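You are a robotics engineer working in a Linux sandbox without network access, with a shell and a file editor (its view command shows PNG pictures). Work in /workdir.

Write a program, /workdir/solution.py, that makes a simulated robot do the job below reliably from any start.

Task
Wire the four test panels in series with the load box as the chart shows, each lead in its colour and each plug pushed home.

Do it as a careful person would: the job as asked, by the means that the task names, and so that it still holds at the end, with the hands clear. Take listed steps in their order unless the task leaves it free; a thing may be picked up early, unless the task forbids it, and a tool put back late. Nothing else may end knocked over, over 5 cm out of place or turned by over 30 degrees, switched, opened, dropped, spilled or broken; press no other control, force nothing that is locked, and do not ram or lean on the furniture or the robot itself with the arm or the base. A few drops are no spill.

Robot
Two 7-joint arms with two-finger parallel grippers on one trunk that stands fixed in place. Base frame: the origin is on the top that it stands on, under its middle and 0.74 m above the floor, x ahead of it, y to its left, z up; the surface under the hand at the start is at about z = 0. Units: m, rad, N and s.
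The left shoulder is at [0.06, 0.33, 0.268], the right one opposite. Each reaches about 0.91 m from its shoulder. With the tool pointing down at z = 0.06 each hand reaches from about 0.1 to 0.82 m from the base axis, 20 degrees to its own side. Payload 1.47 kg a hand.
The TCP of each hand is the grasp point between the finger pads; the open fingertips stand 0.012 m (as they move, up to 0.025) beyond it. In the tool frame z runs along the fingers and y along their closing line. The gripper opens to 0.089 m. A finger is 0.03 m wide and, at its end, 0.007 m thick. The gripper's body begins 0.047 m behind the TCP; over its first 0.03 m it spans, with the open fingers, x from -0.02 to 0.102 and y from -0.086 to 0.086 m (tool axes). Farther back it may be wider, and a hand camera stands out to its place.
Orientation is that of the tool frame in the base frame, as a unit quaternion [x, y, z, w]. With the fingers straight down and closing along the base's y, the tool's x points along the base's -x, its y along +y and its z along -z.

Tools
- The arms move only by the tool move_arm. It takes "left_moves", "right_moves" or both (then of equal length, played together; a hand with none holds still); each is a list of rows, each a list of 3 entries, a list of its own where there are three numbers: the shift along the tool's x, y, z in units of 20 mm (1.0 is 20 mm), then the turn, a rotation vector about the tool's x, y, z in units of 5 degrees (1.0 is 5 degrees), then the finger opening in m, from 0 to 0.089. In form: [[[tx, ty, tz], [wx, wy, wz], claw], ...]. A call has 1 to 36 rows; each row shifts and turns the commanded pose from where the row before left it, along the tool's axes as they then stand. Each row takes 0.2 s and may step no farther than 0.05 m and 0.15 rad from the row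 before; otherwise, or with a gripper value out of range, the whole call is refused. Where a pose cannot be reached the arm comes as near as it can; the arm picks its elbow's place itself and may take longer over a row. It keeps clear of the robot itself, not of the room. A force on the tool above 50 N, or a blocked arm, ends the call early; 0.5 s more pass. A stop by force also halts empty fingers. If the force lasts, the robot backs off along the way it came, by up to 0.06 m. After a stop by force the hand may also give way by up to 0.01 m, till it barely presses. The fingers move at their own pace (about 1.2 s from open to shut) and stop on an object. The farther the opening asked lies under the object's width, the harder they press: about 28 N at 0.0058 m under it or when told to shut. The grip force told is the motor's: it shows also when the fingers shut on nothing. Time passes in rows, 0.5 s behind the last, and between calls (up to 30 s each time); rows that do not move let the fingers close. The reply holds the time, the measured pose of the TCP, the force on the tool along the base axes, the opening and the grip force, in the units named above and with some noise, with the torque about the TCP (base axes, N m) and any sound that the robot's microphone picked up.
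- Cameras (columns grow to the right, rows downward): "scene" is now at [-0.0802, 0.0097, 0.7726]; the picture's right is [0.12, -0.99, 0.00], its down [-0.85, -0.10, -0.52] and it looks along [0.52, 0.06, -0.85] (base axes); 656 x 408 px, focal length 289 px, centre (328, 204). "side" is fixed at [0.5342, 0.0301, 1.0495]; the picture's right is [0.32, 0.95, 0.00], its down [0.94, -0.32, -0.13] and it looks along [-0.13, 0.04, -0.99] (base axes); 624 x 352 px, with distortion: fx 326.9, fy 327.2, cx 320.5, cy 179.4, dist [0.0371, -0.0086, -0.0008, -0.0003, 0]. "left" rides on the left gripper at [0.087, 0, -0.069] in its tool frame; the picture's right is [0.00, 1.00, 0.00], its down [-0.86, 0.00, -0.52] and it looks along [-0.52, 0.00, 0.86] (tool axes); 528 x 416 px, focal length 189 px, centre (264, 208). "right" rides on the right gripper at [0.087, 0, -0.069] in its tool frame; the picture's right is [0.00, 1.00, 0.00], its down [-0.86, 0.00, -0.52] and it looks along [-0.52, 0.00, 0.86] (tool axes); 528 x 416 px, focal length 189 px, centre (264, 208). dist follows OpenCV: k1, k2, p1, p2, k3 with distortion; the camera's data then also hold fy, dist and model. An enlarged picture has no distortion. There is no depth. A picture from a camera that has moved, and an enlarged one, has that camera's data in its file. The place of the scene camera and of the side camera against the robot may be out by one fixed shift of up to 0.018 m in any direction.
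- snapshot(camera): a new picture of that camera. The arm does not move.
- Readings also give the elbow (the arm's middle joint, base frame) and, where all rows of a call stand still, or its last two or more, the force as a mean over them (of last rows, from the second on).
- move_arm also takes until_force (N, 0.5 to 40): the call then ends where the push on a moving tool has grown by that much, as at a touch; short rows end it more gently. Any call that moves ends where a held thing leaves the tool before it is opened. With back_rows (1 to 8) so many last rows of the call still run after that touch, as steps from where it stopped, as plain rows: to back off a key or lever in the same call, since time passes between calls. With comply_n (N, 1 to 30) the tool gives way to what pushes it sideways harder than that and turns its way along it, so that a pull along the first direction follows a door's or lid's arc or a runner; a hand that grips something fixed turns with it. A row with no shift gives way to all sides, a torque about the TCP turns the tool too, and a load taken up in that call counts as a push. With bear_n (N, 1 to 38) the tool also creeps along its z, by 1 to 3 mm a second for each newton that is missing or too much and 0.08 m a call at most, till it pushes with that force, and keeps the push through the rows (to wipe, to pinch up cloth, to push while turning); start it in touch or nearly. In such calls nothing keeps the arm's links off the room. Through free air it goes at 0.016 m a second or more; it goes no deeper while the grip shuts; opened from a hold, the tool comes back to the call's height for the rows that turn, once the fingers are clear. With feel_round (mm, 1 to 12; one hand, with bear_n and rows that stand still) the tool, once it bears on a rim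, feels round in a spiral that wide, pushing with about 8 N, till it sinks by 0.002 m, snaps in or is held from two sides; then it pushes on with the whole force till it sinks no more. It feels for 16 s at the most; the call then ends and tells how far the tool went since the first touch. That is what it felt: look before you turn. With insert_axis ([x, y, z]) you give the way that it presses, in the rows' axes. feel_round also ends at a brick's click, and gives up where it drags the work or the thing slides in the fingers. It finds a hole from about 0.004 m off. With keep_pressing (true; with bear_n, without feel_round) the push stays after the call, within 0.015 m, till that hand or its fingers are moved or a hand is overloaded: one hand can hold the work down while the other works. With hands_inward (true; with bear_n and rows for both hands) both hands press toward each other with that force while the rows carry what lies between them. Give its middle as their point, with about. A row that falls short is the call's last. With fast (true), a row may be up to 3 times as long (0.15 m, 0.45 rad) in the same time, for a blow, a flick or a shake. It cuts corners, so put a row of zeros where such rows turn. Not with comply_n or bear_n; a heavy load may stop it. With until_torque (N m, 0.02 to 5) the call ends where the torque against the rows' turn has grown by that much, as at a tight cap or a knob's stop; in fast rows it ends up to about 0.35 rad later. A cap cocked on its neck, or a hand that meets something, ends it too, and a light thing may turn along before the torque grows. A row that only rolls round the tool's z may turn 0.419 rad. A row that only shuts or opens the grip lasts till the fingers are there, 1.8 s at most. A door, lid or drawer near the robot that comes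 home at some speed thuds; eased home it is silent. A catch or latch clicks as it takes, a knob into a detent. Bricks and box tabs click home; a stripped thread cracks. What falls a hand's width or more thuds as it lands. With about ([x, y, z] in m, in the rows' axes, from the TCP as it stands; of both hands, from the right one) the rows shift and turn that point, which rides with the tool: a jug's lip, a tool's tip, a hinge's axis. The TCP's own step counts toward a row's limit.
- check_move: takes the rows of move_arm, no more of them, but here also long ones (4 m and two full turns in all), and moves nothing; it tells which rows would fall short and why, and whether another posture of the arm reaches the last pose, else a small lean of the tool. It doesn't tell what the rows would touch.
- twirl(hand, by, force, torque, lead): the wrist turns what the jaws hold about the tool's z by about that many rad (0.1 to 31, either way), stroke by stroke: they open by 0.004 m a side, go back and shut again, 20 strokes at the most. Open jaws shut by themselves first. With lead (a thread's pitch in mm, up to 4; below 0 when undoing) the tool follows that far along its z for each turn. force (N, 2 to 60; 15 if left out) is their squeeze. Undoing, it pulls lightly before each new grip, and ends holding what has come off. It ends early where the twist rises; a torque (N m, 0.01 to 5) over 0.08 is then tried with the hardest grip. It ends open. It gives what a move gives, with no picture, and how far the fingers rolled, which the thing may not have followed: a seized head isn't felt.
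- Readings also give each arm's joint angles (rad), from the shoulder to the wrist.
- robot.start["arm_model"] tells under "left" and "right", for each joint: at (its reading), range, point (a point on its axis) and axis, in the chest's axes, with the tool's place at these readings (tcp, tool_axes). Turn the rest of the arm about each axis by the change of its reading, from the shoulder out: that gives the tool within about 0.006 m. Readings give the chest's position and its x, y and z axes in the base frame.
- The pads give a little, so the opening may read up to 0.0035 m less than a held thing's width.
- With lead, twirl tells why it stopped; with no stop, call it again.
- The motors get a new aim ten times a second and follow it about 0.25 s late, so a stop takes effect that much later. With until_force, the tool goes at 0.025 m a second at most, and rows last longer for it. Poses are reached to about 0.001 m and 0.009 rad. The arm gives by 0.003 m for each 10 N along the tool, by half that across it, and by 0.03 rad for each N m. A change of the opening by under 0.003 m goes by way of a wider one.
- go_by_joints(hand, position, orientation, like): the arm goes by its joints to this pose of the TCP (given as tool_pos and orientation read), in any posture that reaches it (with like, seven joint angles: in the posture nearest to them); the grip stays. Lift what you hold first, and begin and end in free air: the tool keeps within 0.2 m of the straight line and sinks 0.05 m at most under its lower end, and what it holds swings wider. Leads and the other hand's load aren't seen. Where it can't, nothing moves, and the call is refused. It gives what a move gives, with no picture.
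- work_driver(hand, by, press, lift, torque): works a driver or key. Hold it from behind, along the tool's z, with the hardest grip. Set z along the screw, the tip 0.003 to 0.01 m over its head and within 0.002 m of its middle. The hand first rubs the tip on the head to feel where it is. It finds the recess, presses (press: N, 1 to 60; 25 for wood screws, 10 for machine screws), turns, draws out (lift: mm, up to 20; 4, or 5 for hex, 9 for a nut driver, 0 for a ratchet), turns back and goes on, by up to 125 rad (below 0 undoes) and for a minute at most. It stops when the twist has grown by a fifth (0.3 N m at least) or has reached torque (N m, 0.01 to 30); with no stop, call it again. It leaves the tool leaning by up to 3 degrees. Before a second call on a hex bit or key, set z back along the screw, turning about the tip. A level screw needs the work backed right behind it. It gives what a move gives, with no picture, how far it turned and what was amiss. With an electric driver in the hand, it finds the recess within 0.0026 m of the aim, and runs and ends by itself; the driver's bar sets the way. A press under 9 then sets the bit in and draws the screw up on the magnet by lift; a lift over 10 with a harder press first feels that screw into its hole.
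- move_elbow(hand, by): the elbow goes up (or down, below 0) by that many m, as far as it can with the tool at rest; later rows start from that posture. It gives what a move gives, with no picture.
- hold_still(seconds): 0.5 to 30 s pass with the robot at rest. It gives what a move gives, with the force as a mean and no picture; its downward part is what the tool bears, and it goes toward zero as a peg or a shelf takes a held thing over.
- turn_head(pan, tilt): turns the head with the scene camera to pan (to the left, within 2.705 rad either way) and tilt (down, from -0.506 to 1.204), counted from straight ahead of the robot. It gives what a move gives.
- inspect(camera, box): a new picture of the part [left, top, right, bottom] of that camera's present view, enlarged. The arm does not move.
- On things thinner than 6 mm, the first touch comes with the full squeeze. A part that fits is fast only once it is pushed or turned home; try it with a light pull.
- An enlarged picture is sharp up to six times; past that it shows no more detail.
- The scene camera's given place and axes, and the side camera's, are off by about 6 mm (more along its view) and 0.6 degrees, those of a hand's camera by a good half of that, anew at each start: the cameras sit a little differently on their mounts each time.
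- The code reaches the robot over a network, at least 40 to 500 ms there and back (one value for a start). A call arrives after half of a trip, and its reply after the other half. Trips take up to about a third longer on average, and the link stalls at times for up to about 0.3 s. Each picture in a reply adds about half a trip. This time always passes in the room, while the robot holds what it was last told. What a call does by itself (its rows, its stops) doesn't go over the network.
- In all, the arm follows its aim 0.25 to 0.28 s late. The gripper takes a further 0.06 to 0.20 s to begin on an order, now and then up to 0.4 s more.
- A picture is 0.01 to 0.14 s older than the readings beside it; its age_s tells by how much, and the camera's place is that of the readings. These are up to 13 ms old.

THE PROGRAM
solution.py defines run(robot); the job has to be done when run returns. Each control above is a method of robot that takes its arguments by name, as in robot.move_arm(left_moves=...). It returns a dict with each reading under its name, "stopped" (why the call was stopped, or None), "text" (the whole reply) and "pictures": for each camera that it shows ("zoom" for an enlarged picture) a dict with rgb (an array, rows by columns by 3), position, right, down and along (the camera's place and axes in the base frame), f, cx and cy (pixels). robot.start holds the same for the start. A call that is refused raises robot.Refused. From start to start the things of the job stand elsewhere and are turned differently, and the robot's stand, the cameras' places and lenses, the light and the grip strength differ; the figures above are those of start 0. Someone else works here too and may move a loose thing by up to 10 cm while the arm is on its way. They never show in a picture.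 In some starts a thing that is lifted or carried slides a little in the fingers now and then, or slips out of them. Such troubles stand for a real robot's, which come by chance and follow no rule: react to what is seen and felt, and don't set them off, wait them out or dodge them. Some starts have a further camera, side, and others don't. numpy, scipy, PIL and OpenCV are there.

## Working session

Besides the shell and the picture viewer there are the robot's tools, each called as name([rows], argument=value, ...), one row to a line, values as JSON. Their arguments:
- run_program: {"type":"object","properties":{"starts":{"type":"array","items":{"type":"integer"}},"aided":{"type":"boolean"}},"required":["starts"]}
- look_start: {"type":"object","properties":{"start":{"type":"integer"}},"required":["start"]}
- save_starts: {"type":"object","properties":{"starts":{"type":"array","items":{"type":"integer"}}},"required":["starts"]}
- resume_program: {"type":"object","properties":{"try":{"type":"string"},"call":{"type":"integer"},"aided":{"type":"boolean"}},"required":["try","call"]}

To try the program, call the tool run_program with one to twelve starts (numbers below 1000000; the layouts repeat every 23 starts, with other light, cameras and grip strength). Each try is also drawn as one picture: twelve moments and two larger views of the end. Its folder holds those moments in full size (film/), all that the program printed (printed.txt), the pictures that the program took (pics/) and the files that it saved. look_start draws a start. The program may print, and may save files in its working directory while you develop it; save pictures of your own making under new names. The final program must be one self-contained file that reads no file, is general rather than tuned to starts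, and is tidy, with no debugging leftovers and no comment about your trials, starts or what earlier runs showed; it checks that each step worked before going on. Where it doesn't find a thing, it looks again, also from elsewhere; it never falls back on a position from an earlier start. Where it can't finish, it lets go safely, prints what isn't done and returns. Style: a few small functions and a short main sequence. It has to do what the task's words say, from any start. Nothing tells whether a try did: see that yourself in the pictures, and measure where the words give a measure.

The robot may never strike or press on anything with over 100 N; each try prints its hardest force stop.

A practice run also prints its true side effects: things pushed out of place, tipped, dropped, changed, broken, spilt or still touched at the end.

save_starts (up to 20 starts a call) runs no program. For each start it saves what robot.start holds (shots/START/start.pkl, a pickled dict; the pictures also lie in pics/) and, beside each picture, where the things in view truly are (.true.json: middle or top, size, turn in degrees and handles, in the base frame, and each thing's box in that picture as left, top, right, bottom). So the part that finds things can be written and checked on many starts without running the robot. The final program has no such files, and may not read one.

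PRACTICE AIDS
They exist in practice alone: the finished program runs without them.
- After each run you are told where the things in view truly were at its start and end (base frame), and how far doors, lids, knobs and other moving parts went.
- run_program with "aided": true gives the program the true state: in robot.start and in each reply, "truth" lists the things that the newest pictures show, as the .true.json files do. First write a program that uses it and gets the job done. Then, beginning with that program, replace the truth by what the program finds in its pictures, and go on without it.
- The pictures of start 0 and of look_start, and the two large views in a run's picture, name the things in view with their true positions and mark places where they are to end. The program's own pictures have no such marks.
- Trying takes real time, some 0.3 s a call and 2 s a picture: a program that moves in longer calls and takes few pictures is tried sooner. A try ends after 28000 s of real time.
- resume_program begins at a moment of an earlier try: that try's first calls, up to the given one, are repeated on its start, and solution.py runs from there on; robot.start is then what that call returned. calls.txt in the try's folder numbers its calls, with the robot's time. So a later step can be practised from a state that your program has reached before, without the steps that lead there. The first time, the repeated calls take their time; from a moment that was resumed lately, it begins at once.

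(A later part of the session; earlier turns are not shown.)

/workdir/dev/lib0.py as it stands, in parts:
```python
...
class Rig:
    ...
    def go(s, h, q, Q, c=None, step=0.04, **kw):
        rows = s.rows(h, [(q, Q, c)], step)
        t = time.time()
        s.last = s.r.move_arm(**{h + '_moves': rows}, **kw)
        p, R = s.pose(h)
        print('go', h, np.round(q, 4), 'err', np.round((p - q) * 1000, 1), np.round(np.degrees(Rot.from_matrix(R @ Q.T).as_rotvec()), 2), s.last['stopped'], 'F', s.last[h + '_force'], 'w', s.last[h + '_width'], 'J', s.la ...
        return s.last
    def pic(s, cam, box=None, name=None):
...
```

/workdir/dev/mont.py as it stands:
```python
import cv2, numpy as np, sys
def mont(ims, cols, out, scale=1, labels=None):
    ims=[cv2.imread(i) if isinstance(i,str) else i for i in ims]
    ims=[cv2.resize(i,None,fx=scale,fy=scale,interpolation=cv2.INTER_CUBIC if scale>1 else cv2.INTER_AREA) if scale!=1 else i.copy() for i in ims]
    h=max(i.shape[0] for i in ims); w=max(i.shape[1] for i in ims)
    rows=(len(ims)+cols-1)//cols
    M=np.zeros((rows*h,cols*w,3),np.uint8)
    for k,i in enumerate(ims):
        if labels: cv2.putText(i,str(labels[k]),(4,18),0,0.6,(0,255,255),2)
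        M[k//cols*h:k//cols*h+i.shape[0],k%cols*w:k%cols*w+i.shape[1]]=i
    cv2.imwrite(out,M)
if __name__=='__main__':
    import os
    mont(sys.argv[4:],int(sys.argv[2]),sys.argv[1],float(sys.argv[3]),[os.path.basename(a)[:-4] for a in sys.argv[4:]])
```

run_program(starts=[1], aided=true)

```text
start 1: the program ran to its end; ended at 20 s after 20 calls; force stops 0; side effects: none; picture: runs/004_start1/film.png
truly, at the start (base frame, m): red lead middle [0.243, 0.34, 0.003]; red plug middle [0.33, 0.438, 0.007], turned -69.0 degrees; red plug middle [0.373, 0.326, 0.007], turned -69.0 degrees; blue lead middle [0.214, 0.124, 0.003]; blue plug middle [0.332, 0.179, 0.007], turned -92.0 degrees; blue plug middle [0.327, 0.059, 0.007], turned -91.0 degrees; blue lead middle [0.279, 0.028, 0.003]; blue plug middle [0.394, 0.089, 0.007], turned -89.0 degrees; blue plug middle [0.396, -0.031, 0.007], turned -89.0 degrees; blue lead middle [0.243, -0.18, 0.003]; blue plug middle [0.332, -0.084, 0.007], turned -73.0 degrees; blue plug middle [0.372, -0.197, 0.007], turned -70.0 degrees; black lead middle [0.169, -0.183, 0.003]; black plug middle [0.286, -0.136, 0.007], turned -96.0 degrees; black plug middle [0.283, -0.252, 0.007], turned -95.0 degrees
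truly, at the end (base frame, m): red lead middle [0.243, 0.34, 0.003]; red plug middle [0.33, 0.438, 0.007], turned -69.0 degrees; red plug middle [0.373, 0.326, 0.007], turned -69.0 degrees; blue lead middle [0.214, 0.124, 0.003]; blue plug middle [0.332, 0.179, 0.007], turned -92.0 degrees; blue plug middle [0.327, 0.059, 0.007], turned -91.0 degrees; blue lead middle [0.279, 0.028, 0.003]; blue plug middle [0.394, 0.089, 0.007], turned -89.0 degrees; blue plug middle [0.396, -0.031, 0.007], turned -89.0 degrees; blue lead middle [0.243, -0.18, 0.003]; blue plug middle [0.332, -0.084, 0.007], turned -73.0 degrees; blue plug middle [0.372, -0.197, 0.007], turned -70.0 degrees; black lead middle [0.169, -0.183, 0.003]; black plug middle [0.286, -0.136, 0.007], turned -96.0 degrees; black plug middle [0.283, -0.252, 0.007], turned -95.0 degrees
2.217, -0.62, 1.747, -2.464]
left_elbow: [0.0211, 0.557, 0.4545]
right_tool_pos: [0.3499, -0.4217, 0.3538]
right_orientation: [0.0, 1.0, 0.0, 0.0]
right_force: [0.3, -0.7, -0.6]
right_moment: [-0.02, 0.03, 0.0]
right_width: 0.0885
right_gripper_force: 0.1
right_joint angles: [0.745, -0.833, -0.642, 2.178, -0.461, 1.674, -2.913]
right_elbow: [-0.0583, -0.4795, 0.497]
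chest position: [0.0, 0.0, 0.2679]
chest axes: [[1.0, 0.0, 0.0], [0.0, 1.0, 0.0], [0.0, 0.0, 1.0]]
head pan, tilt: [-0.002, 0.7]
hardest press of base, trunk or arm so far: 144 N
stops so far: 1
pic p04 scene None (408, 656, 3) 248.8 328.0 204.0 ['stopped', 'text', 'taken', 'truth'] None 0.8
pic p05 scene [200, 80, 420, 240] (408, 656, 3) 634.5 373.9 316.2 ['stopped', 'text', '2.55 times; it has an f, cx and cy of its own', 'truth'] None 0.7
go right [ 0.4  -0.1   0.12] err [ 1.9  0.9 -1.8] [0. 0. 0.] None F [0.7, 0.0, 0.5] w 0.0885 J [1.251, -0.028, -0.658, 2.41, -0.024, 0.752, -2.529] [] t 11.8 2.1
pic p06 right None (416, 528, 3) 188.7 264.0 208.0 ['stopped', 'text', 'taken', 'truth'] None 1.0
go right [ 0.42 -0.1   0.08] err [-1.  -0.8 -2.1] [ 0.03 -0.16 -0.11] None F [0.0, 0.3, 0.3] w 0.0301 J [1.127, 0.024, -0.574, 2.601, -1.335, 0.264, -1.316] [] t 13.7 1.1
pic p07 right None (416, 528, 3) 188.7 264.0 208.0 ['stopped', 'text', 'taken', 'truth'] None 1.0
pic p08 right [164, 100, 364, 300] (416, 528, 3) 392.5 264.0 224.6 ['stopped', 'text', '2.08 times; it has an f, cx and cy of its own', 'truth'] None 0.7
pic p09 right [220, 180, 308, 268] (416, 528, 3) 892.0 264.0 132.4 ['stopped', 'text', '4.73 times; it has an f, cx and cy of its own', 'truth'] None 0.5
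go right [ 0.45  -0.1    0.045] err [-1.2 -0.1 -1. ] [-0.34  0.11  0.11] None F [0.4, -0.3, -0.6] w 0.0132 J [0.848, 0.274, -0.307, 2.307, 0.145, 0.579, -2.712] [] t 16.9 1.4
pic p10 right None (416, 528, 3) 188.7 264.0 208.0 ['stopped', 'text', 'taken', 'truth'] None 0.9
pic p11 right [164, 160, 364, 360] (416, 528, 3) 392.5 264.0 99.8 ['stopped', 'text', '2.08 times; it has an f, cx and cy of its own', 'truth'] None 0.8
go right [ 0.37 -0.2   0.05] err [ 0.6  1.3 -0.7] [0.21 0.15 0.04] None F [-0.1, 0.2, 0.3] w 0.0399 J [0.744, -0.066, -0.354, 2.721, -0.037, 0.483, -3.067] [] t 19.7 1.7
pic p12 right None (416, 528, 3) 188.7 264.0 208.0 ['stopped', 'text', 'taken', 'truth'] None 1.2
pic p13 right [204, 130, 324, 250] (416, 528, 3) 654.1 264.0 270.4 ['stopped', 'text', '3.47 times; it has an f, cx and cy of its own', 'truth'] None 0.6
```

```bash
cd /workdir; ls -R runs/004_start1 | head -70; head -30 runs/004_start1/printed.txt; cat runs/004_start1/calls.txt | cut -c1-250
```

```text
runs/004_start1:
calls.txt
film
film.png
p01.pkl
p01.png
p02.pkl
p02.png
p03.pkl
p03.png
p04.pkl
p04.png
p05.pkl
p05.png
p06.pkl
p06.png
p07.pkl
p07.png
p08.pkl
p08.png
p09.pkl
p09.png
p10.pkl
p10.png
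p11.pkl
p11.png
p12.pkl
p12.png
p13.pkl
p13.png
pics
printed.txt
solution.py

runs/004_start1/film:
00_0s.png
01_5s.png
02_5s.png
03_6s.png
04_6s.png
05_8s.png
06_8s.png
07_14s.png
08_14s.png
09_20s.png
10_20s.png
11_20s.png

runs/004_start1/pics:
000_left.json
000_left.png
000_right.json
000_right.png
000_scene.json
000_scene.png
000_side.json
000_side.png
004_scene.json
004_scene.png
005_zoom.json
005_zoom.png
006_zoom.json
006_zoom.png
008_scene.json
008_scene.png
009_zoom.json
009_zoom.png
011_right.json
011_right.png
014_right.json
go left [0.35 0.45 0.35] err [  14.7 -111.8  -15.4] [-0.69 -0.46 -0.57] stopped in row 4 (left hand): the arm was blocked (forearm on something outside); the commanded pose is now the measured one F [0.0, -1.1, -0.6] w 0.0891 J [1.269, -1.025, -0.74, 2.218, -0.621, 1.751, -2.463] [] t 2.2 1.7
t: 2.2
left_tool_pos: [0.3647, 0.3382, 0.3346]
left_orientation: [0.005, 1.0, -0.006, 0.004]
left_force: [0.0, -1.1, -0.6]
left_moment: [0.02, -0.02, -0.03]
left_width: 0.0891
left_gripper_force: 0.2
left_joint angles: [1.269, -1.025, -0.74, 2.218, -0.621, 1.751, -2.463]
left_elbow: [0.0226, 0.5591, 0.451]
right_tool_pos: [0.3836, -0.0782, 0.3322]
right_orientation: [0.0, 1.0, 0.0, 0.0]
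right_force: [0.3, 1.1, -0.4]
right_moment: [-0.07, 0.0, -0.02]
right_width: 0.0885
right_gripper_force: 0.1
right_joint angles: [0.759, -0.236, -0.086, 1.988, -0.021, 1.388, -2.463]
right_elbow: [0.0522, -0.3443, 0.5655]
left joints allow a turn about the tool's z of: [1.396, -6.283]
the left forearm leant on something, up to 148 N
chest position: [0.0001, 0.0002, 0.2679]
chest axes: [[1.0, 0.0, -0.0002], [0.0, 1.0, -0.0002], [0.0002, 0.0002, 1.0]]
head pan, tilt: [0.227, 1.094]
hardest press of base, trunk or arm so far: 144 N
stops so far: 1
stopped in row 4 (left hand): the arm was blocked (forearm on something outside); the commanded pose is now the measured one
go right [ 0.35 -0.42  0.35] err [-0.1 -1.7  3.9] [0. 0. 0.] None F [-0.3, -0.3, 0.3] w 0.0885 J [0.745, -0.833, -0.642, 2.178, -0.461, 1.674, -2.913] [] t 5.4 2.3
pic p01 scene None (408, 656, 3) 248.8 328.0 204.0 ['stopped', 'text', 'taken', 'truth'] None 1.3
pic p02 scene [250, 70, 470, 200] (408, 656, 3) 742.0 232.6 409.7 ['stopped', 'text', '2.98 times; it has an f, cx and cy of its own', 'truth'] None 0.7
pic p03 scene [220, 150, 450, 290] (408, 656, 3) 709.7 308.0 158.4 ['stopped', 'text', '2.85 times; it has an f, cx and cy of its own', 'truth'] None 0.7
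1 2.2 s move_arm
2 5.4 s move_arm
3 5.6 s snapshot
4 5.8 s inspect
5 6.1 s inspect
6 7.7 s turn_head
7 7.9 s snapshot
8 8.1 s inspect
9 11.8 s move_arm
10 12.0 s snapshot
11 13.7 s move_arm
12 13.9 s snapshot
13 14.1 s inspect
14 14.4 s inspect
15 16.9 s move_arm
16 17.2 s snapshot
17 17.4 s inspect
18 19.7 s move_arm
19 19.9 s snapshot
20 20.1 s inspect
```

View /workdir/runs/004_start1/film.png

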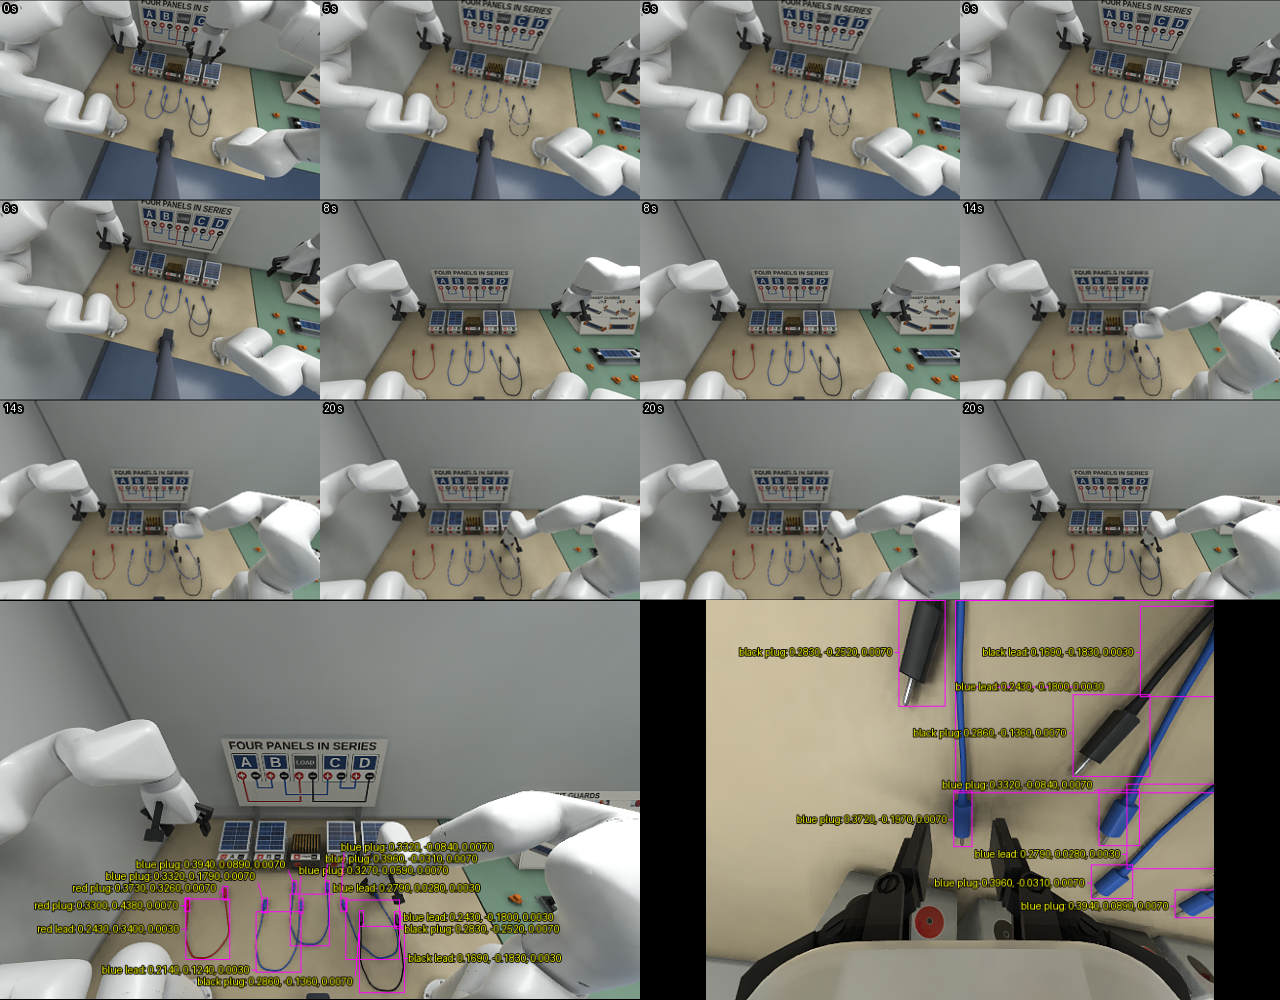

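```bash
cd /workdir; R=runs/004_start1; python3 dev/mont.py tmp/a.png 2 1.2 $R/p02.png $R/p03.png $R/p04.png $R/p05.png;  python3 dev/mont.py tmp/b.png 4 1 $R/p0[6-9].png $R/p1?.png
```

```text
(no output)
```

View /workdir/tmp/a.png

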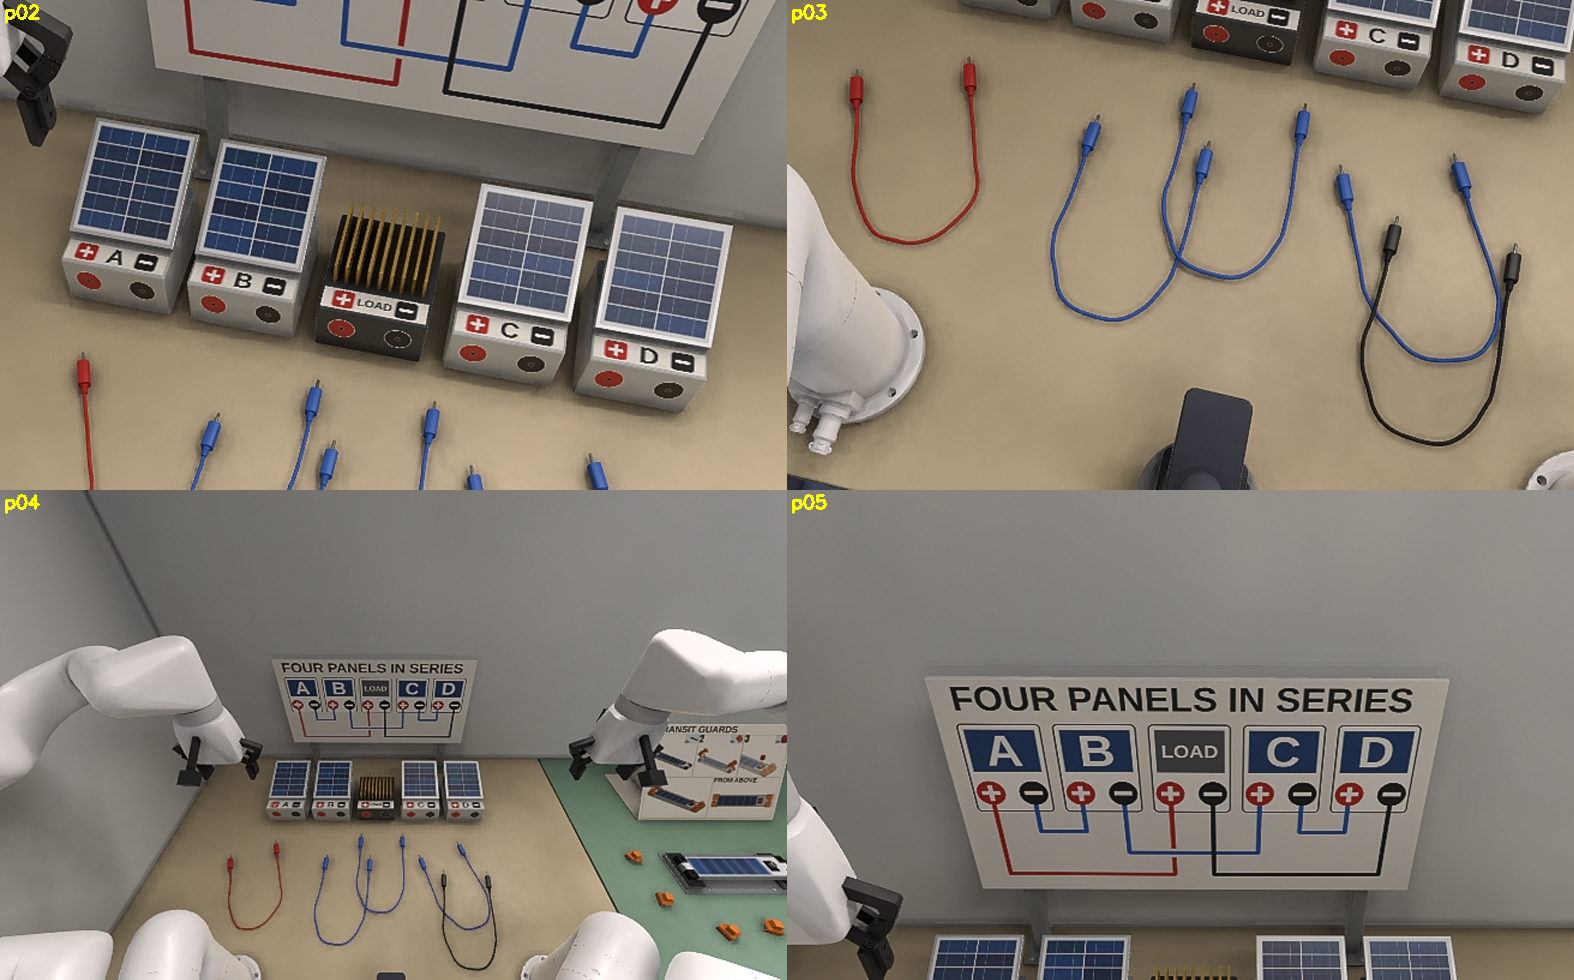

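View /workdir/tmp/b.png

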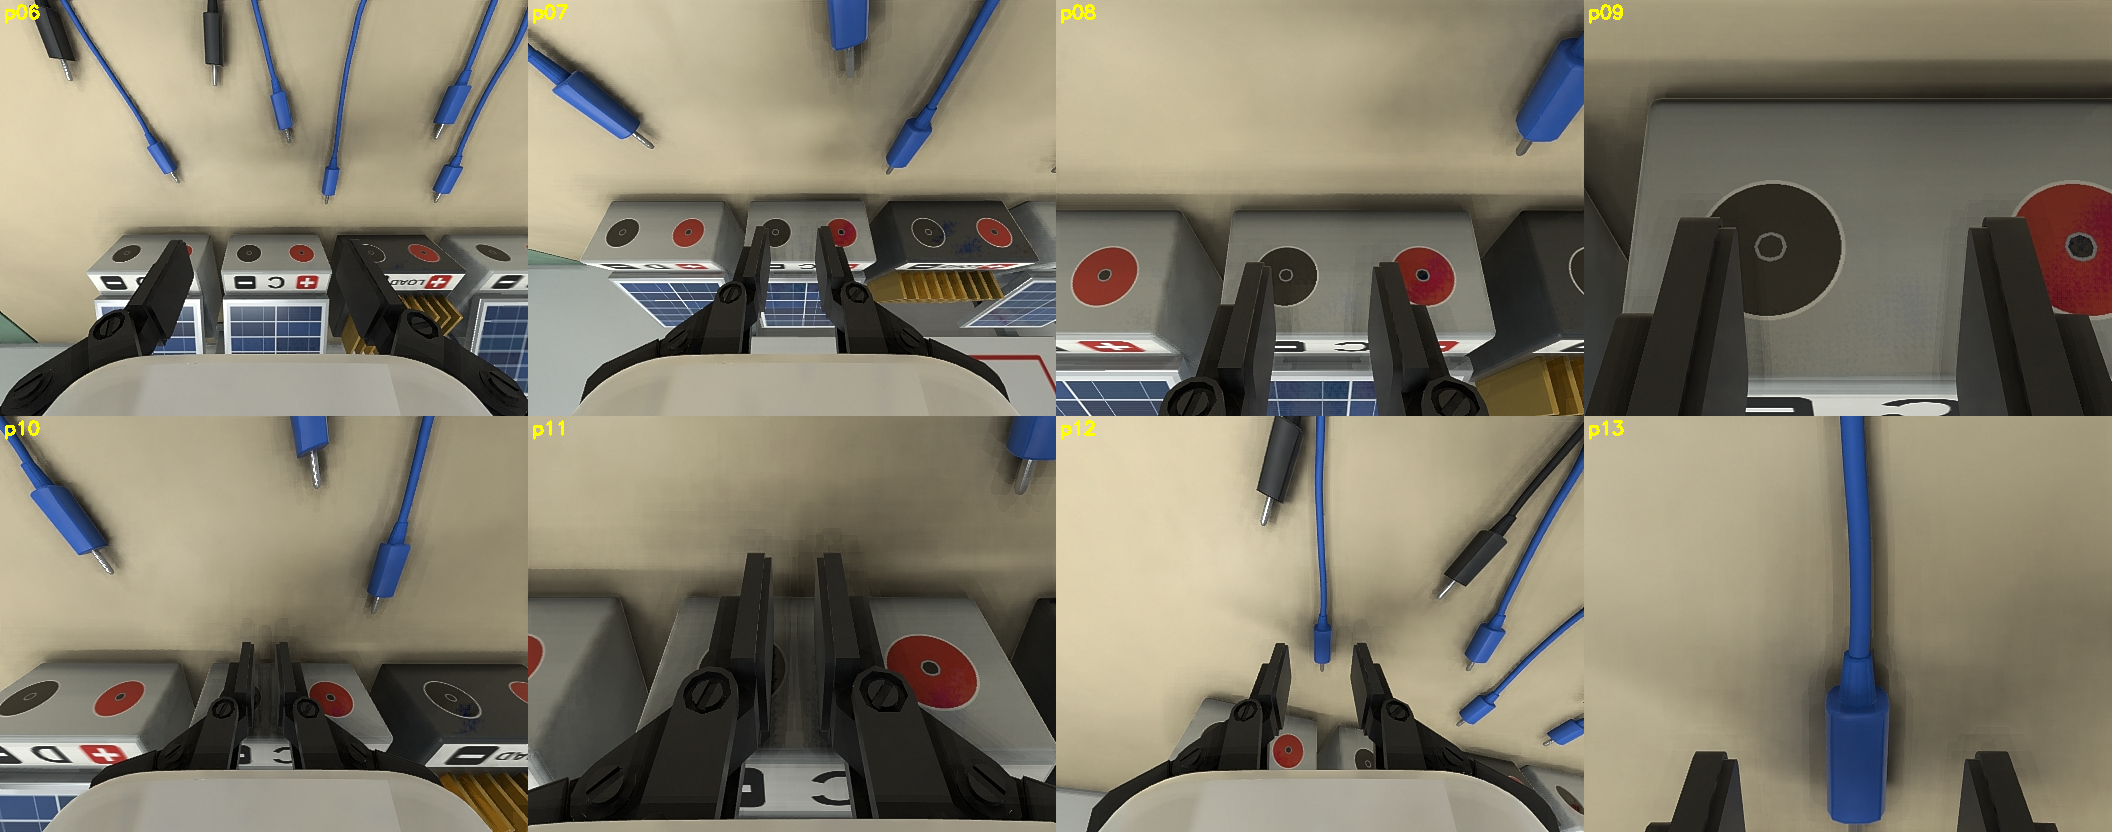

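```bash
cd /workdir; cat > dev/geo.py <<'E'
import numpy as np, pickle, cv2
def load(p): return pickle.load(open(p,'rb'))
def ray(P,u,v):
    d=P['along']+P['right']*(u-P['cx'])/P['f']+P['down']*(v-P['cy'])/P['f']
    return d/np.linalg.norm(d)
def onz(P,u,v,z=0):
    d=ray(P,u,v); return P['position']+d*(z-P['position'][2])/d[2]
def onx(P,u,v,x=0):
    d=ray(P,u,v); return P['position']+d*(x-P['position'][0])/d[0]
def proj(P,X):
    d=np.asarray(X)-P['position']; z=d@P['along']
    return np.stack([P['cx']+P['f']*(d@P['right'])/z,P['cy']+P['f']*(d@P['down'])/z],-1)
def tri(obs):
    A=np.zeros((3,3));b=np.zeros(3)
    for P,u,v in obs:
        d=ray(P,u,v);M=np.eye(3)-np.outer(d,d);A+=M;b+=M@P['position']
    return np.linalg.solve(A,b)
E
python3 -c "
import sys; sys.path.insert(0,'dev')
from geo import *
np.set_printoptions(precision=4,suppress=True)
R='runs/004_start1/'
P={i:load(R+f'p{i:02d}.pkl') for i in range(1,14)}
X=tri([(P[9],2080-1584,247),(P[11],929-528,668-416),(P[6],302,254)]);print('C+',X)
for i in (2,4,6,7,9,11): print(i,proj(P[i],X))
x=X[0]
print('C-',onx(P[9],1770-1584,246,x),'edge',onx(P[9],1843-1584,246,x),onx(P[9],1772-1584,181,x),onx(P[9],1768-1584,317,x),'ring',onx(P[9],1786-1584,246,x),onx(P[9],1781-1584,246,x))
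print('bottom',onx(P[9],1652-1584,100,x),'top',onx(P[9],1800-1584,380,x))
for u,v in [(622,233),(688,233),(928,232),(994,232)]: print(onx(P[7],u-528,v,x))
for u,v in [(88,281),(142,291),(213,304),(268,315),(341,329),(398,339),(473,353),(531,365),(608,379),(668,390)]: print(onz(P[2],u/1.2,v/1.2,X[2]))
print('plug',[onz(P[12],u-1056,v-416,0.0065) for u,v in [(1440,598),(1458,578),(1496,535),(1512,516)]])
print('wall',onz(P[4],207/1.2,(757-490)/1.2),onz(P[4],125/1.2,(920-490)/1.2))
print(P[12]['truth'])
print(P[12]['read']['text'])
im=P[12]['rgb'][0:200,180:480,::-1]; im2=P[10]['rgb'][0:200,0:440,::-1]
cv2.imwrite('tmp/a.png',cv2.resize(np.hstack([im,im2]),None,fx=2.5,fy=2.5,interpolation=cv2.INTER_CUBIC))
"
cat > dev/top.py <<'E'
import sys; sys.path.insert(0,'dev')
from geo import *
from mont import mont
ims=[]
for i in [0,1,4,8,10,16,17,19]:
    P=load(f'shots/{i}/start.pkl')['pictures']['scene']
    xs=np.arange(0.9,-0.1,-0.004); ys=np.arange(0.9,-0.9,-0.004)
    G=np.stack(np.broadcast_arrays(xs[:,None],ys[None,:],0),-1)
    uv=proj(P,G).astype('f4')
    im=cv2.remap(P['rgb'][...,::-1],uv[...,0],uv[...,1],1)
    for y in (0.7,0.6,0,-0.6): cv2.line(im,(int((0.9-y)/0.004),0),(int((0.9-y)/0.004),500),(0,255,0),1)
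    cv2.line(im,(0,100),(500,100),(0,255,0),1)
    ims.append(im)
mont(ims,4,'tmp/b.png',labels=[0,1,4,8,10,16,17,19])
E
python3 dev/top.py
```

```text
C+ [ 0.4704 -0.0557  0.03  ]
2 [394.4126 301.7587]
4 [343.1647 273.4863]
6 [301.8636 253.6027]
7 [313.3288 232.0159]
9 [497.2528 245.9891]
11 [400.8778 254.1459]
C- [ 0.4704 -0.1158  0.0301] edge [ 0.4704 -0.1017  0.0301] [ 0.4704 -0.116   0.0163] [ 0.4704 -0.1155  0.0442] ring [ 0.4704 -0.1127  0.0301] [ 0.4704 -0.1136  0.0301]
bottom [ 0.4704 -0.1421 -0.0026] top [ 0.4704 -0.1092  0.0557]
[ 0.4704 -0.2553  0.0312]
[ 0.4704 -0.1953  0.0312]
[0.4704 0.0233 0.0299]
[0.4704 0.0834 0.0298]
[0.4831 0.3561 0.03  ]
[0.483  0.2963 0.03  ]
[0.483  0.2189 0.03  ]
[0.4819 0.1595 0.03  ]
[0.4812 0.0822 0.03  ]
[0.4818 0.0229 0.03  ]
[ 0.4815 -0.054   0.03  ]
[ 0.4798 -0.1127  0.03  ]
[ 0.48   -0.1892  0.03  ]
[ 0.4801 -0.2479  0.03  ]
plug [array([ 0.3076, -0.1394,  0.0065]), array([ 0.2931, -0.1376,  0.0065]), array([ 0.2669, -0.1347,  0.0065]), array([ 0.2572, -0.134 ,  0.0065])]
wall [0.7655 0.7147 0.    ] [ 0.2064  0.6452 -0.    ]
[{'name': 'red lead', 'centre': [0.243, 0.34, 0.003], 'corners': [[0.177, 0.356, 0.002], [0.218, 0.281, 0.002], [0.351, 0.318, 0.006], [0.308, 0.429, 0.006]], 'top_z': 0.006}, {'name': 'red plug', 'centre': [0.33, 0.438, 0.007], 'size': [0.013, 0.013, 0.052], 'yaw': -69.0, 'tilt': 90, 'foot_top_z': [0.0, 0.013]}, {'name': 'red plug', 'centre': [0.373, 0.326, 0.007], 'size': [0.013, 0.013, 0.052], 'yaw': -69.0, 'tilt': 90, 'foot_top_z': [0.0, 0.013]}, {'name': 'blue lead', 'centre': [0.214, 0.124, 0.003], 'corners': [[0.154, 0.092, 0.002], [0.303, 0.06, 0.006], [0.308, 0.18, 0.006], [0.159, 0.165, 0.002]], 'top_z': 0.006}, {'name': 'blue plug', 'centre': [0.332, 0.179, 0.007], 'size': [0.013, 0.013, 0.052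], 'yaw': -92.0, 'tilt': 90, 'foot_top_z': [0.0, 0.013]}, {'name': 'blue plug', 'centre': [0.327, 0.059, 0.007], 'size': [0.013, 0.013, 0.052], 'yaw': -91.0, 'tilt': 90, 'foot_top_z': [0.0, 0.013]}, {'name': 'blue lead', 'centre': [0.279, 0.028, 0.003], 'corners': [[0.222, 0.065, 0.006], [0.221, -0.007, 0.003], [0.372, -0.031, 0.006], [0.37, 0.089, 0.006]], 'top_z': 0.006}, {'name': 'blue plug', 'centre': [0.394, 0.089, 0.007], 'size': [0.013, 0.013, 0.052], 'yaw': -89.0, 'tilt': 90, 'foot_top_z': [0.0, 0.013]}, {'name': 'blue plug', 'centre': [0.396, -0.031, 0.007], 'size': [0.013, 0.013, 0.052], 'yaw': -89.0, 'tilt': 90, 'foot_top_z': [0.0, 0.013]}, {'name': 'blue lead', 'centre': [0.243, -0.18, 0.003], 'corners': [[0.179, -0.164, 0.002], [0.2, -0.234, 0.002], [0.349, -0.205, 0.006], [0.309, -0.091, 0.006]], 'top_z': 0.006}, {'name': 'blue plug', 'centre': [0.332, -0.084, 0.007], 'size': [0.013, 0.013, 0.052], 'yaw': -73.0, 'tilt': 90, 'foot_top_z': [0.0, 0.013]}, {'name': 'blue plug', 'centre': [0.372, -0.197, 0.007], 'size': [0.013, 0.013, 0.052], 'yaw': -70.0, 'tilt': 90, 'foot_top_z': [0.0, 0.013]}, {'name': 'black lead', 'centre': [0.169, -0.183, 0.003], 'corners': [[0.109, -0.214, 0.002], [0.259, -0.25, 0.006], [0.262, -0.134, 0.007], [0.113, -0.141, 0.002]], 'top_z': 0.007}, {'name': 'black plug', 'centre': [0.286, -0.136, 0.007], 'size': [0.013, 0.013, 0.052], 'yaw': -96.0, 'tilt': 88, 'foot_top_z': [0.0, 0.014]}, {'name': 'black plug', 'centre': [0.283, -0.252, 0.007], 'size': [0.013, 0.013, 0.052], 'yaw': -95.0, 'tilt': 90, 'foot_top_z': [0.0, 0.013]}]
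t: 19.7
left_tool_pos: [0.3647, 0.3385, 0.335]
left_orientation: [0.004, 1.0, -0.005, 0.004]
left_force: [0.1, 0.2, 0.1]
left_moment: [-0.02, 0.02, 0.03]
left_width: 0.0891
left_gripper_force: 0.1
left_joint angles: [1.264, -1.019, -0.738, 2.217, -0.62, 1.747, -2.466]
left_elbow: [0.0211, 0.557, 0.4545]
right_tool_pos: [0.3706, -0.1987, 0.0493]
right_orientation: [-0.174, 0.985, 0.002, -0.001]
right_force: [-0.1, 0.2, 0.3]
right_moment: [0.03, 0.02, 0.04]
right_width: 0.0399
right_gripper_force: 0.0
right_joint angles: [0.744, -0.066, -0.354, 2.721, -0.037, 0.483, -3.067]
right_elbow: [0.094, -0.3226, 0.5653]
right joints allow a turn about the tool's z of: [6.109, 0.0]
chest position: [0.0, 0.0, 0.2679]
chest axes: [[1.0, 0.0, 0.0], [0.0, 1.0, 0.0], [0.0, 0.0, 1.0]]
head pan, tilt: [-0.002, 0.7]
hardest press of base, trunk or arm so far: 144 N
stops so far: 1
```

View /workdir/tmp/a.png

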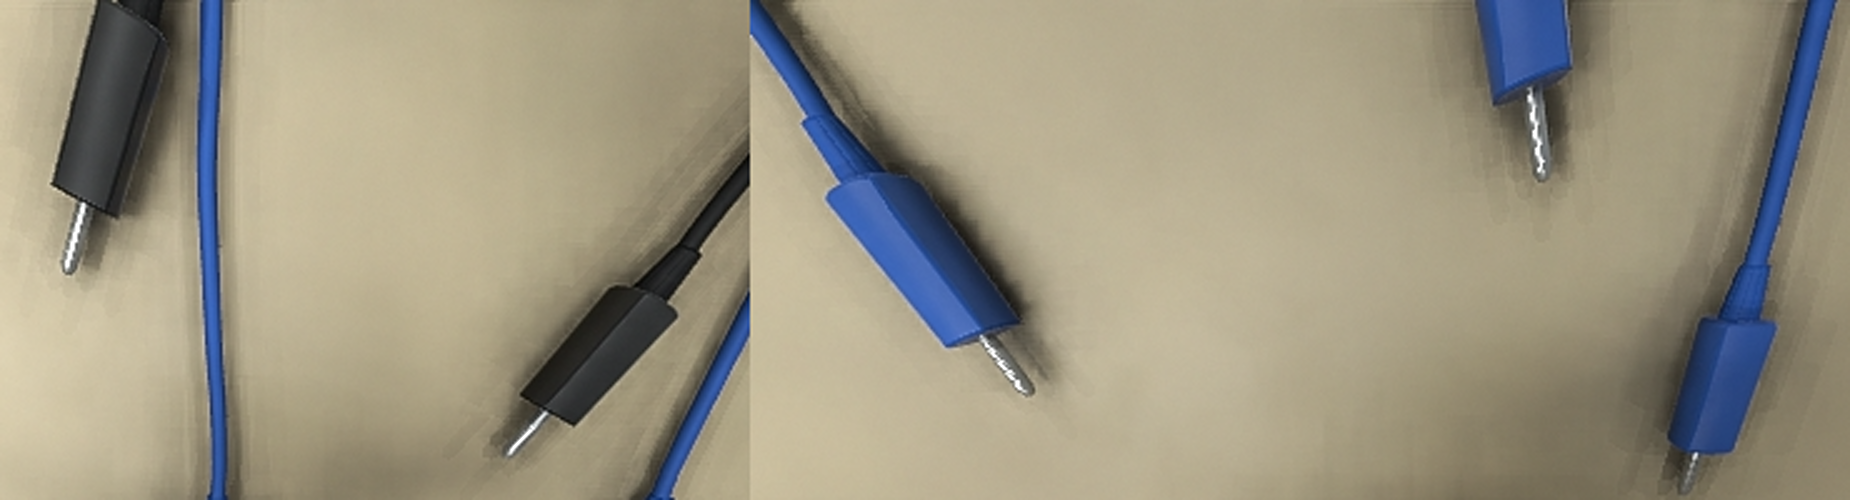

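View /workdir/tmp/b.png

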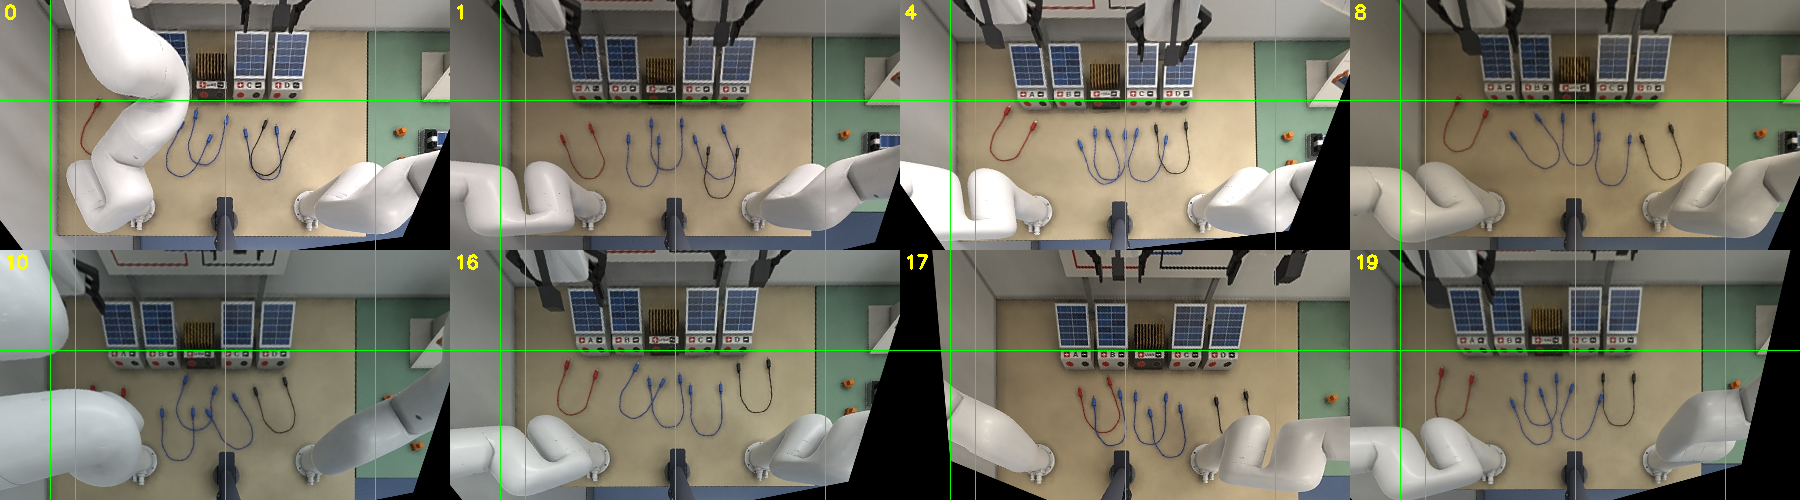

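```bash
cd /workdir; cat > dev/kin.py <<'E'
import numpy as np
from scipy.spatial.transform import Rotation as Rot
from scipy.optimize import least_squares
def fk(M,q):
    R=np.eye(3); t=np.array([0,0,0.268]); pts=[]
    for a,p,q0,qq in zip(M['axis'],M['point'],M['at'],q):
        p=np.array(p); pts.append(R@p+t)
        r=Rot.from_rotvec(np.array(a)/np.linalg.norm(a)*(qq-q0)).as_matrix()
        t=t+R@(p-r@p); R=R@r
    return R@np.array(M['tcp'])+t, R@np.array(M['tool_axes']).T, np.array(pts)
def ik(M,p,R,q0,w=1e-3):
    def f(q):
        a,b,_=fk(M,q)
        return np.r_[a-p,0.3*Rot.from_matrix(b@R.T).as_rotvec(),w*q[2]*10,w*0.1*(q-q0)]
    r=least_squares(f,q0); return r.x,np.abs(r.fun[:6]).max()
E
python3 -c "
import sys; sys.path.insert(0,'dev')
from geo import *; from kin import *
np.set_printoptions(precision=3,suppress=True)
R='runs/004_start1/'
P={i:load(R+f'p{i:02d}.pkl') for i in range(1,14)}
S=load('shots/1/start.pkl'); Q=S['pictures']['right']
P[2]['position']=P[2]['position']+[-0.011,0,0]
print(tri([(P[2],458/1.2,302/1.2),(Q,815-528,209),(P[6],329,296)]))
print(tri([(P[2],572/1.2,319/1.2),(Q,761-528,209),(P[6],222,296)]))
print(tri([(P[2],481/1.2,184/1.2),(Q,814-528,265),(P[7],845-528,328)]))
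print(tri([(P[2],594/1.2,198/1.2),(Q,762-528,265),(P[7],760-528,328)]))
for z in (0.06,0.07,0.08,0.09,0.1): print('fin',z,onz(P[7],905-528,302,z),onz(P[7],1000-528,302,z),onz(P[2],340/1.2,262/1.2,z))
def ahead(yaw,lean): return Rot.from_euler('ZY',[yaw,-lean],degrees=True).as_matrix()@np.diag([1.,-1,-1])
M=S['arm_model']['right']
for lean in (0,15):
  for p,yaw in [((.45,-.3,.05),0),((.40,-.4,.05),0),((.45,0,.05),0),((.45,.2,.05),0),((.28,-.33,.03),0),((.28,-.33,.03),40),((.35,-.33,.03),40),((.35,-.33,.03),90),((.35,-.2,.03),-40),((.25,0,.03),0),((.2,-.2,.03),0),((.35,-.33,.15),0),((.35,-.33,.3),0)]:
    az=np.arctan2(p[1]+.33,p[0]-.06)
    q,e=ik(M,np.array(p),ahead(yaw,lean),np.array([az,0,0,2.4,0,0.7,0])); print(lean,p,yaw,q,round(e,4),fk(M,q)[2][3])
"
```

```text
[ 0.505 -0.028  0.06 ]
[ 0.508 -0.144  0.059]
[ 0.616 -0.029  0.113]
[ 0.618 -0.143  0.113]
fin 0.06 [1.136 0.342 0.06 ] [1.122 0.702 0.06 ] [0.531 0.097 0.06 ]
fin 0.07 [0.89  0.211 0.07 ] [0.881 0.464 0.07 ] [0.522 0.096 0.07 ]
fin 0.08 [0.645 0.08  0.08 ] [0.64  0.226 0.08 ] [0.513 0.095 0.08 ]
fin 0.09 [ 0.4   -0.052  0.09 ] [ 0.398 -0.012  0.09 ] [0.504 0.094 0.09 ]
fin 0.1 [ 0.154 -0.183  0.1  ] [ 0.157 -0.25   0.1  ] [0.495 0.093 0.1  ]
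0 (0.45, -0.3, 0.05) 0 [ 0.077  0.086 -0.     2.535  0.     0.521  0.077] 0.0 [ 0.137 -0.324  0.555]
0 (0.4, -0.4, 0.05) 0 [-0.203 -0.036 -0.     2.689  0.     0.489 -0.203] 0.0 [ 0.101 -0.338  0.563]
0 (0.45, 0, 0.05) 0 [ 0.702  0.398 -0.     2.076  0.     0.668  0.702] 0.0 [ 0.184 -0.225  0.518]
0 (0.45, 0.2, 0.05) 0 [ 0.937  0.846 -0.     1.314  0.     0.981  0.936] 0.0 [ 0.211 -0.125  0.423]
0 (0.28, -0.33, 0.03) 0 [ 0.    -0.4    0.     3.124  0.     0.418  0.   ] 0.0 [-0.006 -0.33   0.558]
0 (0.28, -0.33, 0.03) 40 [ 0.    -0.4   -0.     3.124  0.     0.418 -0.698] 0.0 [-0.006 -0.33   0.558]
0 (0.35, -0.33, 0.03) 40 [ 0.    -0.13  -0.     2.888  0.     0.384 -0.698] 0.0 [ 0.074 -0.33   0.565]
0 (0.35, -0.33, 0.03) 90 [ 0.    -0.13  -0.     2.888  0.     0.384 -1.571] 0.0 [ 0.074 -0.33   0.565]
0 (0.35, -0.2, 0.03) -40 [ 0.422 -0.047  0.     2.794  0.     0.395  1.12 ] 0.0 [ 0.095 -0.314  0.563]
0 (0.25, 0, 0.03) 0 [ 1.049  0.121 -0.     2.576  0.     0.445  1.048] 0.0 [ 0.104 -0.254  0.553]
0 (0.2, -0.2, 0.03) 0 [ 0.749 -0.57   0.     3.224  0.     0.488  0.748] 0.0 [-0.023 -0.408  0.543]
0 (0.35, -0.33, 0.15) 0 [ 0.    -0.532  0.     2.768  0.     0.906 -0.   ] 0.0 [-0.043 -0.33   0.547]
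0 (0.35, -0.33, 0.3) 0 [ 0.    -0.655  0.     2.407  0.     1.389 -0.   ] 0.0 [-0.077 -0.33   0.532]
15 (0.45, -0.3, 0.05) 0 [ 0.06   0.019 -0.     2.751 -0.139  0.112  0.196] 0.0 [ 0.118 -0.327  0.56 ]
15 (0.4, -0.4, 0.05) 0 [-0.151 -0.103 -0.     2.886  0.374  0.107 -0.518] 0.0 [ 0.082 -0.333  0.565]
15 (0.45, 0, 0.05) 0 [ 0.726  0.332 -0.     2.245 -0.453  0.403  1.129] 0.0 [ 0.169 -0.234  0.528]
15 (0.45, 0.2, 0.05) 0 [ 0.99   0.751 -0.     1.531 -0.326  0.741  1.219] 0.0 [ 0.191 -0.131  0.446]
15 (0.28, -0.33, 0.03) 0 [ 0.    -0.522  0.     3.337 -0.     0.065  0.   ] 0.0 [-0.041 -0.33   0.548]
15 (0.28, -0.33, 0.03) 40 [ 0.048 -0.485 -0.     3.238  0.729  0.237 -1.348] 0.0 [-0.03  -0.334  0.552]
15 (0.35, -0.33, 0.03) 40 [ 0.075 -0.162 -0.     2.971  0.913  0.192 -1.511] 0.0 [ 0.064 -0.33   0.566]
15 (0.35, -0.33, 0.03) 90 [-0.094 -0.097 -0.     2.838  0.573  0.496 -2.184] 0.0 [ 0.084 -0.332  0.565]
15 (0.35, -0.2, 0.03) -40 [ 0.454 -0.06   0.     2.824 -0.742  0.357  1.848] 0.0 [ 0.091 -0.315  0.564]
15 (0.25, 0, 0.03) 0 [ 1.077  0.1   -0.     2.63  -0.694  0.364  1.723] 0.0 [ 0.099 -0.258  0.554]
15 (0.2, -0.2, 0.03) 0 [ 0.814 -0.755  0.     3.36  -0.505  0.4    1.268] 0.0 [-0.052 -0.448  0.517]
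15 (0.35, -0.33, 0.15) 0 [ 0.    -0.771  0.     2.993  0.     0.658  0.   ] 0.0 [-0.107 -0.33   0.515]
15 (0.35, -0.33, 0.3) 0 [ 0.    -0.902  0.     2.616 -0.     1.166  0.   ] 0.0 [-0.137 -0.33   0.491]
```

```bash
cd /workdir; cat dev/lib0.py dev/kin.py dev/geo.py > dev/lib1.py; cat >> dev/lib1.py <<'E'
np.set_printoptions(precision=4,suppress=True)
def ahead(yaw=0,lean=0): return Rot.from_euler('ZY',[yaw,-lean],degrees=True).as_matrix()@np.diag([1.,-1,-1])
def joints(g,h,p,R,q7=0):
    M=g.r.start['arm_model'][h]; s=1 if h=='right' else -1
    az=np.arctan2(s*p[1]+.33,p[0]-.06)
    q,e=ik(M,np.array(p),R,np.array([az,0,0,2.2,0,1.0,q7]))
    g.last=g.r.go_by_joints(hand=h,position=list(map(float,p)),orientation=Rot.from_matrix(R).as_quat().tolist(),like=q.tolist())
    print('joints',h,q,e,g.last[h+'_joint angles'],g.last[h+'_tool_pos'],g.last['stopped'],g.last['t'])
def zoom(g,cam,X,k,name=None):
    P=g.pic(cam,name='tmp'); u,v=proj(P,np.array(X)); H,W=P['rgb'].shape[:2]
    w,hh=W/k/2,H/k/2; u=np.clip(u,w,W-w); v=np.clip(v,hh,H-hh)
    return g.pic(cam,[u-w,v-hh,u+w,v+hh],name)
def plugs(T): return [(t['name'],t['centre'],t['yaw']+90,t['tilt']) for t in T if 'plug' in t['name']]
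E
cat dev/lib1.py > solution.py; cat >> solution.py <<'E'
def run(robot):
    g = Rig(robot)
    joints(g,'left',[0.36,0.27,0.32],ahead(-90,0))
    joints(g,'right',[0.38,-0.12,0.33],ahead(0,0))
    g.pic('right',name='a1')
    g.go('right',[0.40,-0.12,0.28],ahead(0,25),0.013)
    g.pic('right',name='a2')
    g.go('right',[0.39,-0.27,0.04],ahead(0,0))
    g.go('right',[0.39,-0.27,0.015],ahead(0,0),step=0.002,until_force=3); print(g.last['text'])
    g.go('right',[0.39,-0.27,0.035],ahead(0,0),0.035)
    g.go('right',[0.39,-0.27,0.015],ahead(0,0),step=0.002,until_force=3)
    g.go('right',[0.39,-0.27,0.06],ahead(0,0),0.035)
    c=np.array([0.372,-0.197,0.0]); d=np.array([np.cos(np.radians(20)),np.sin(np.radians(20)),0])
    R=ahead(20,0); p=c-0.008*d
    g.go('right',p+[0,0,0.06],R); g.go('right',p+[0,0,0.06],R)
    g.pic('right',name='a3')
    g.go('left',[0.36,0.10,0.12],ahead(-90,60))
    g.pic('left',name='a4')
    zoom(g,'left',p+[0.02,0,0.08],2.5,'a5')
    zoom(g,'scene',p+[0.02,0,0.08],4,'a6')
E
```

```text
(no output)
```

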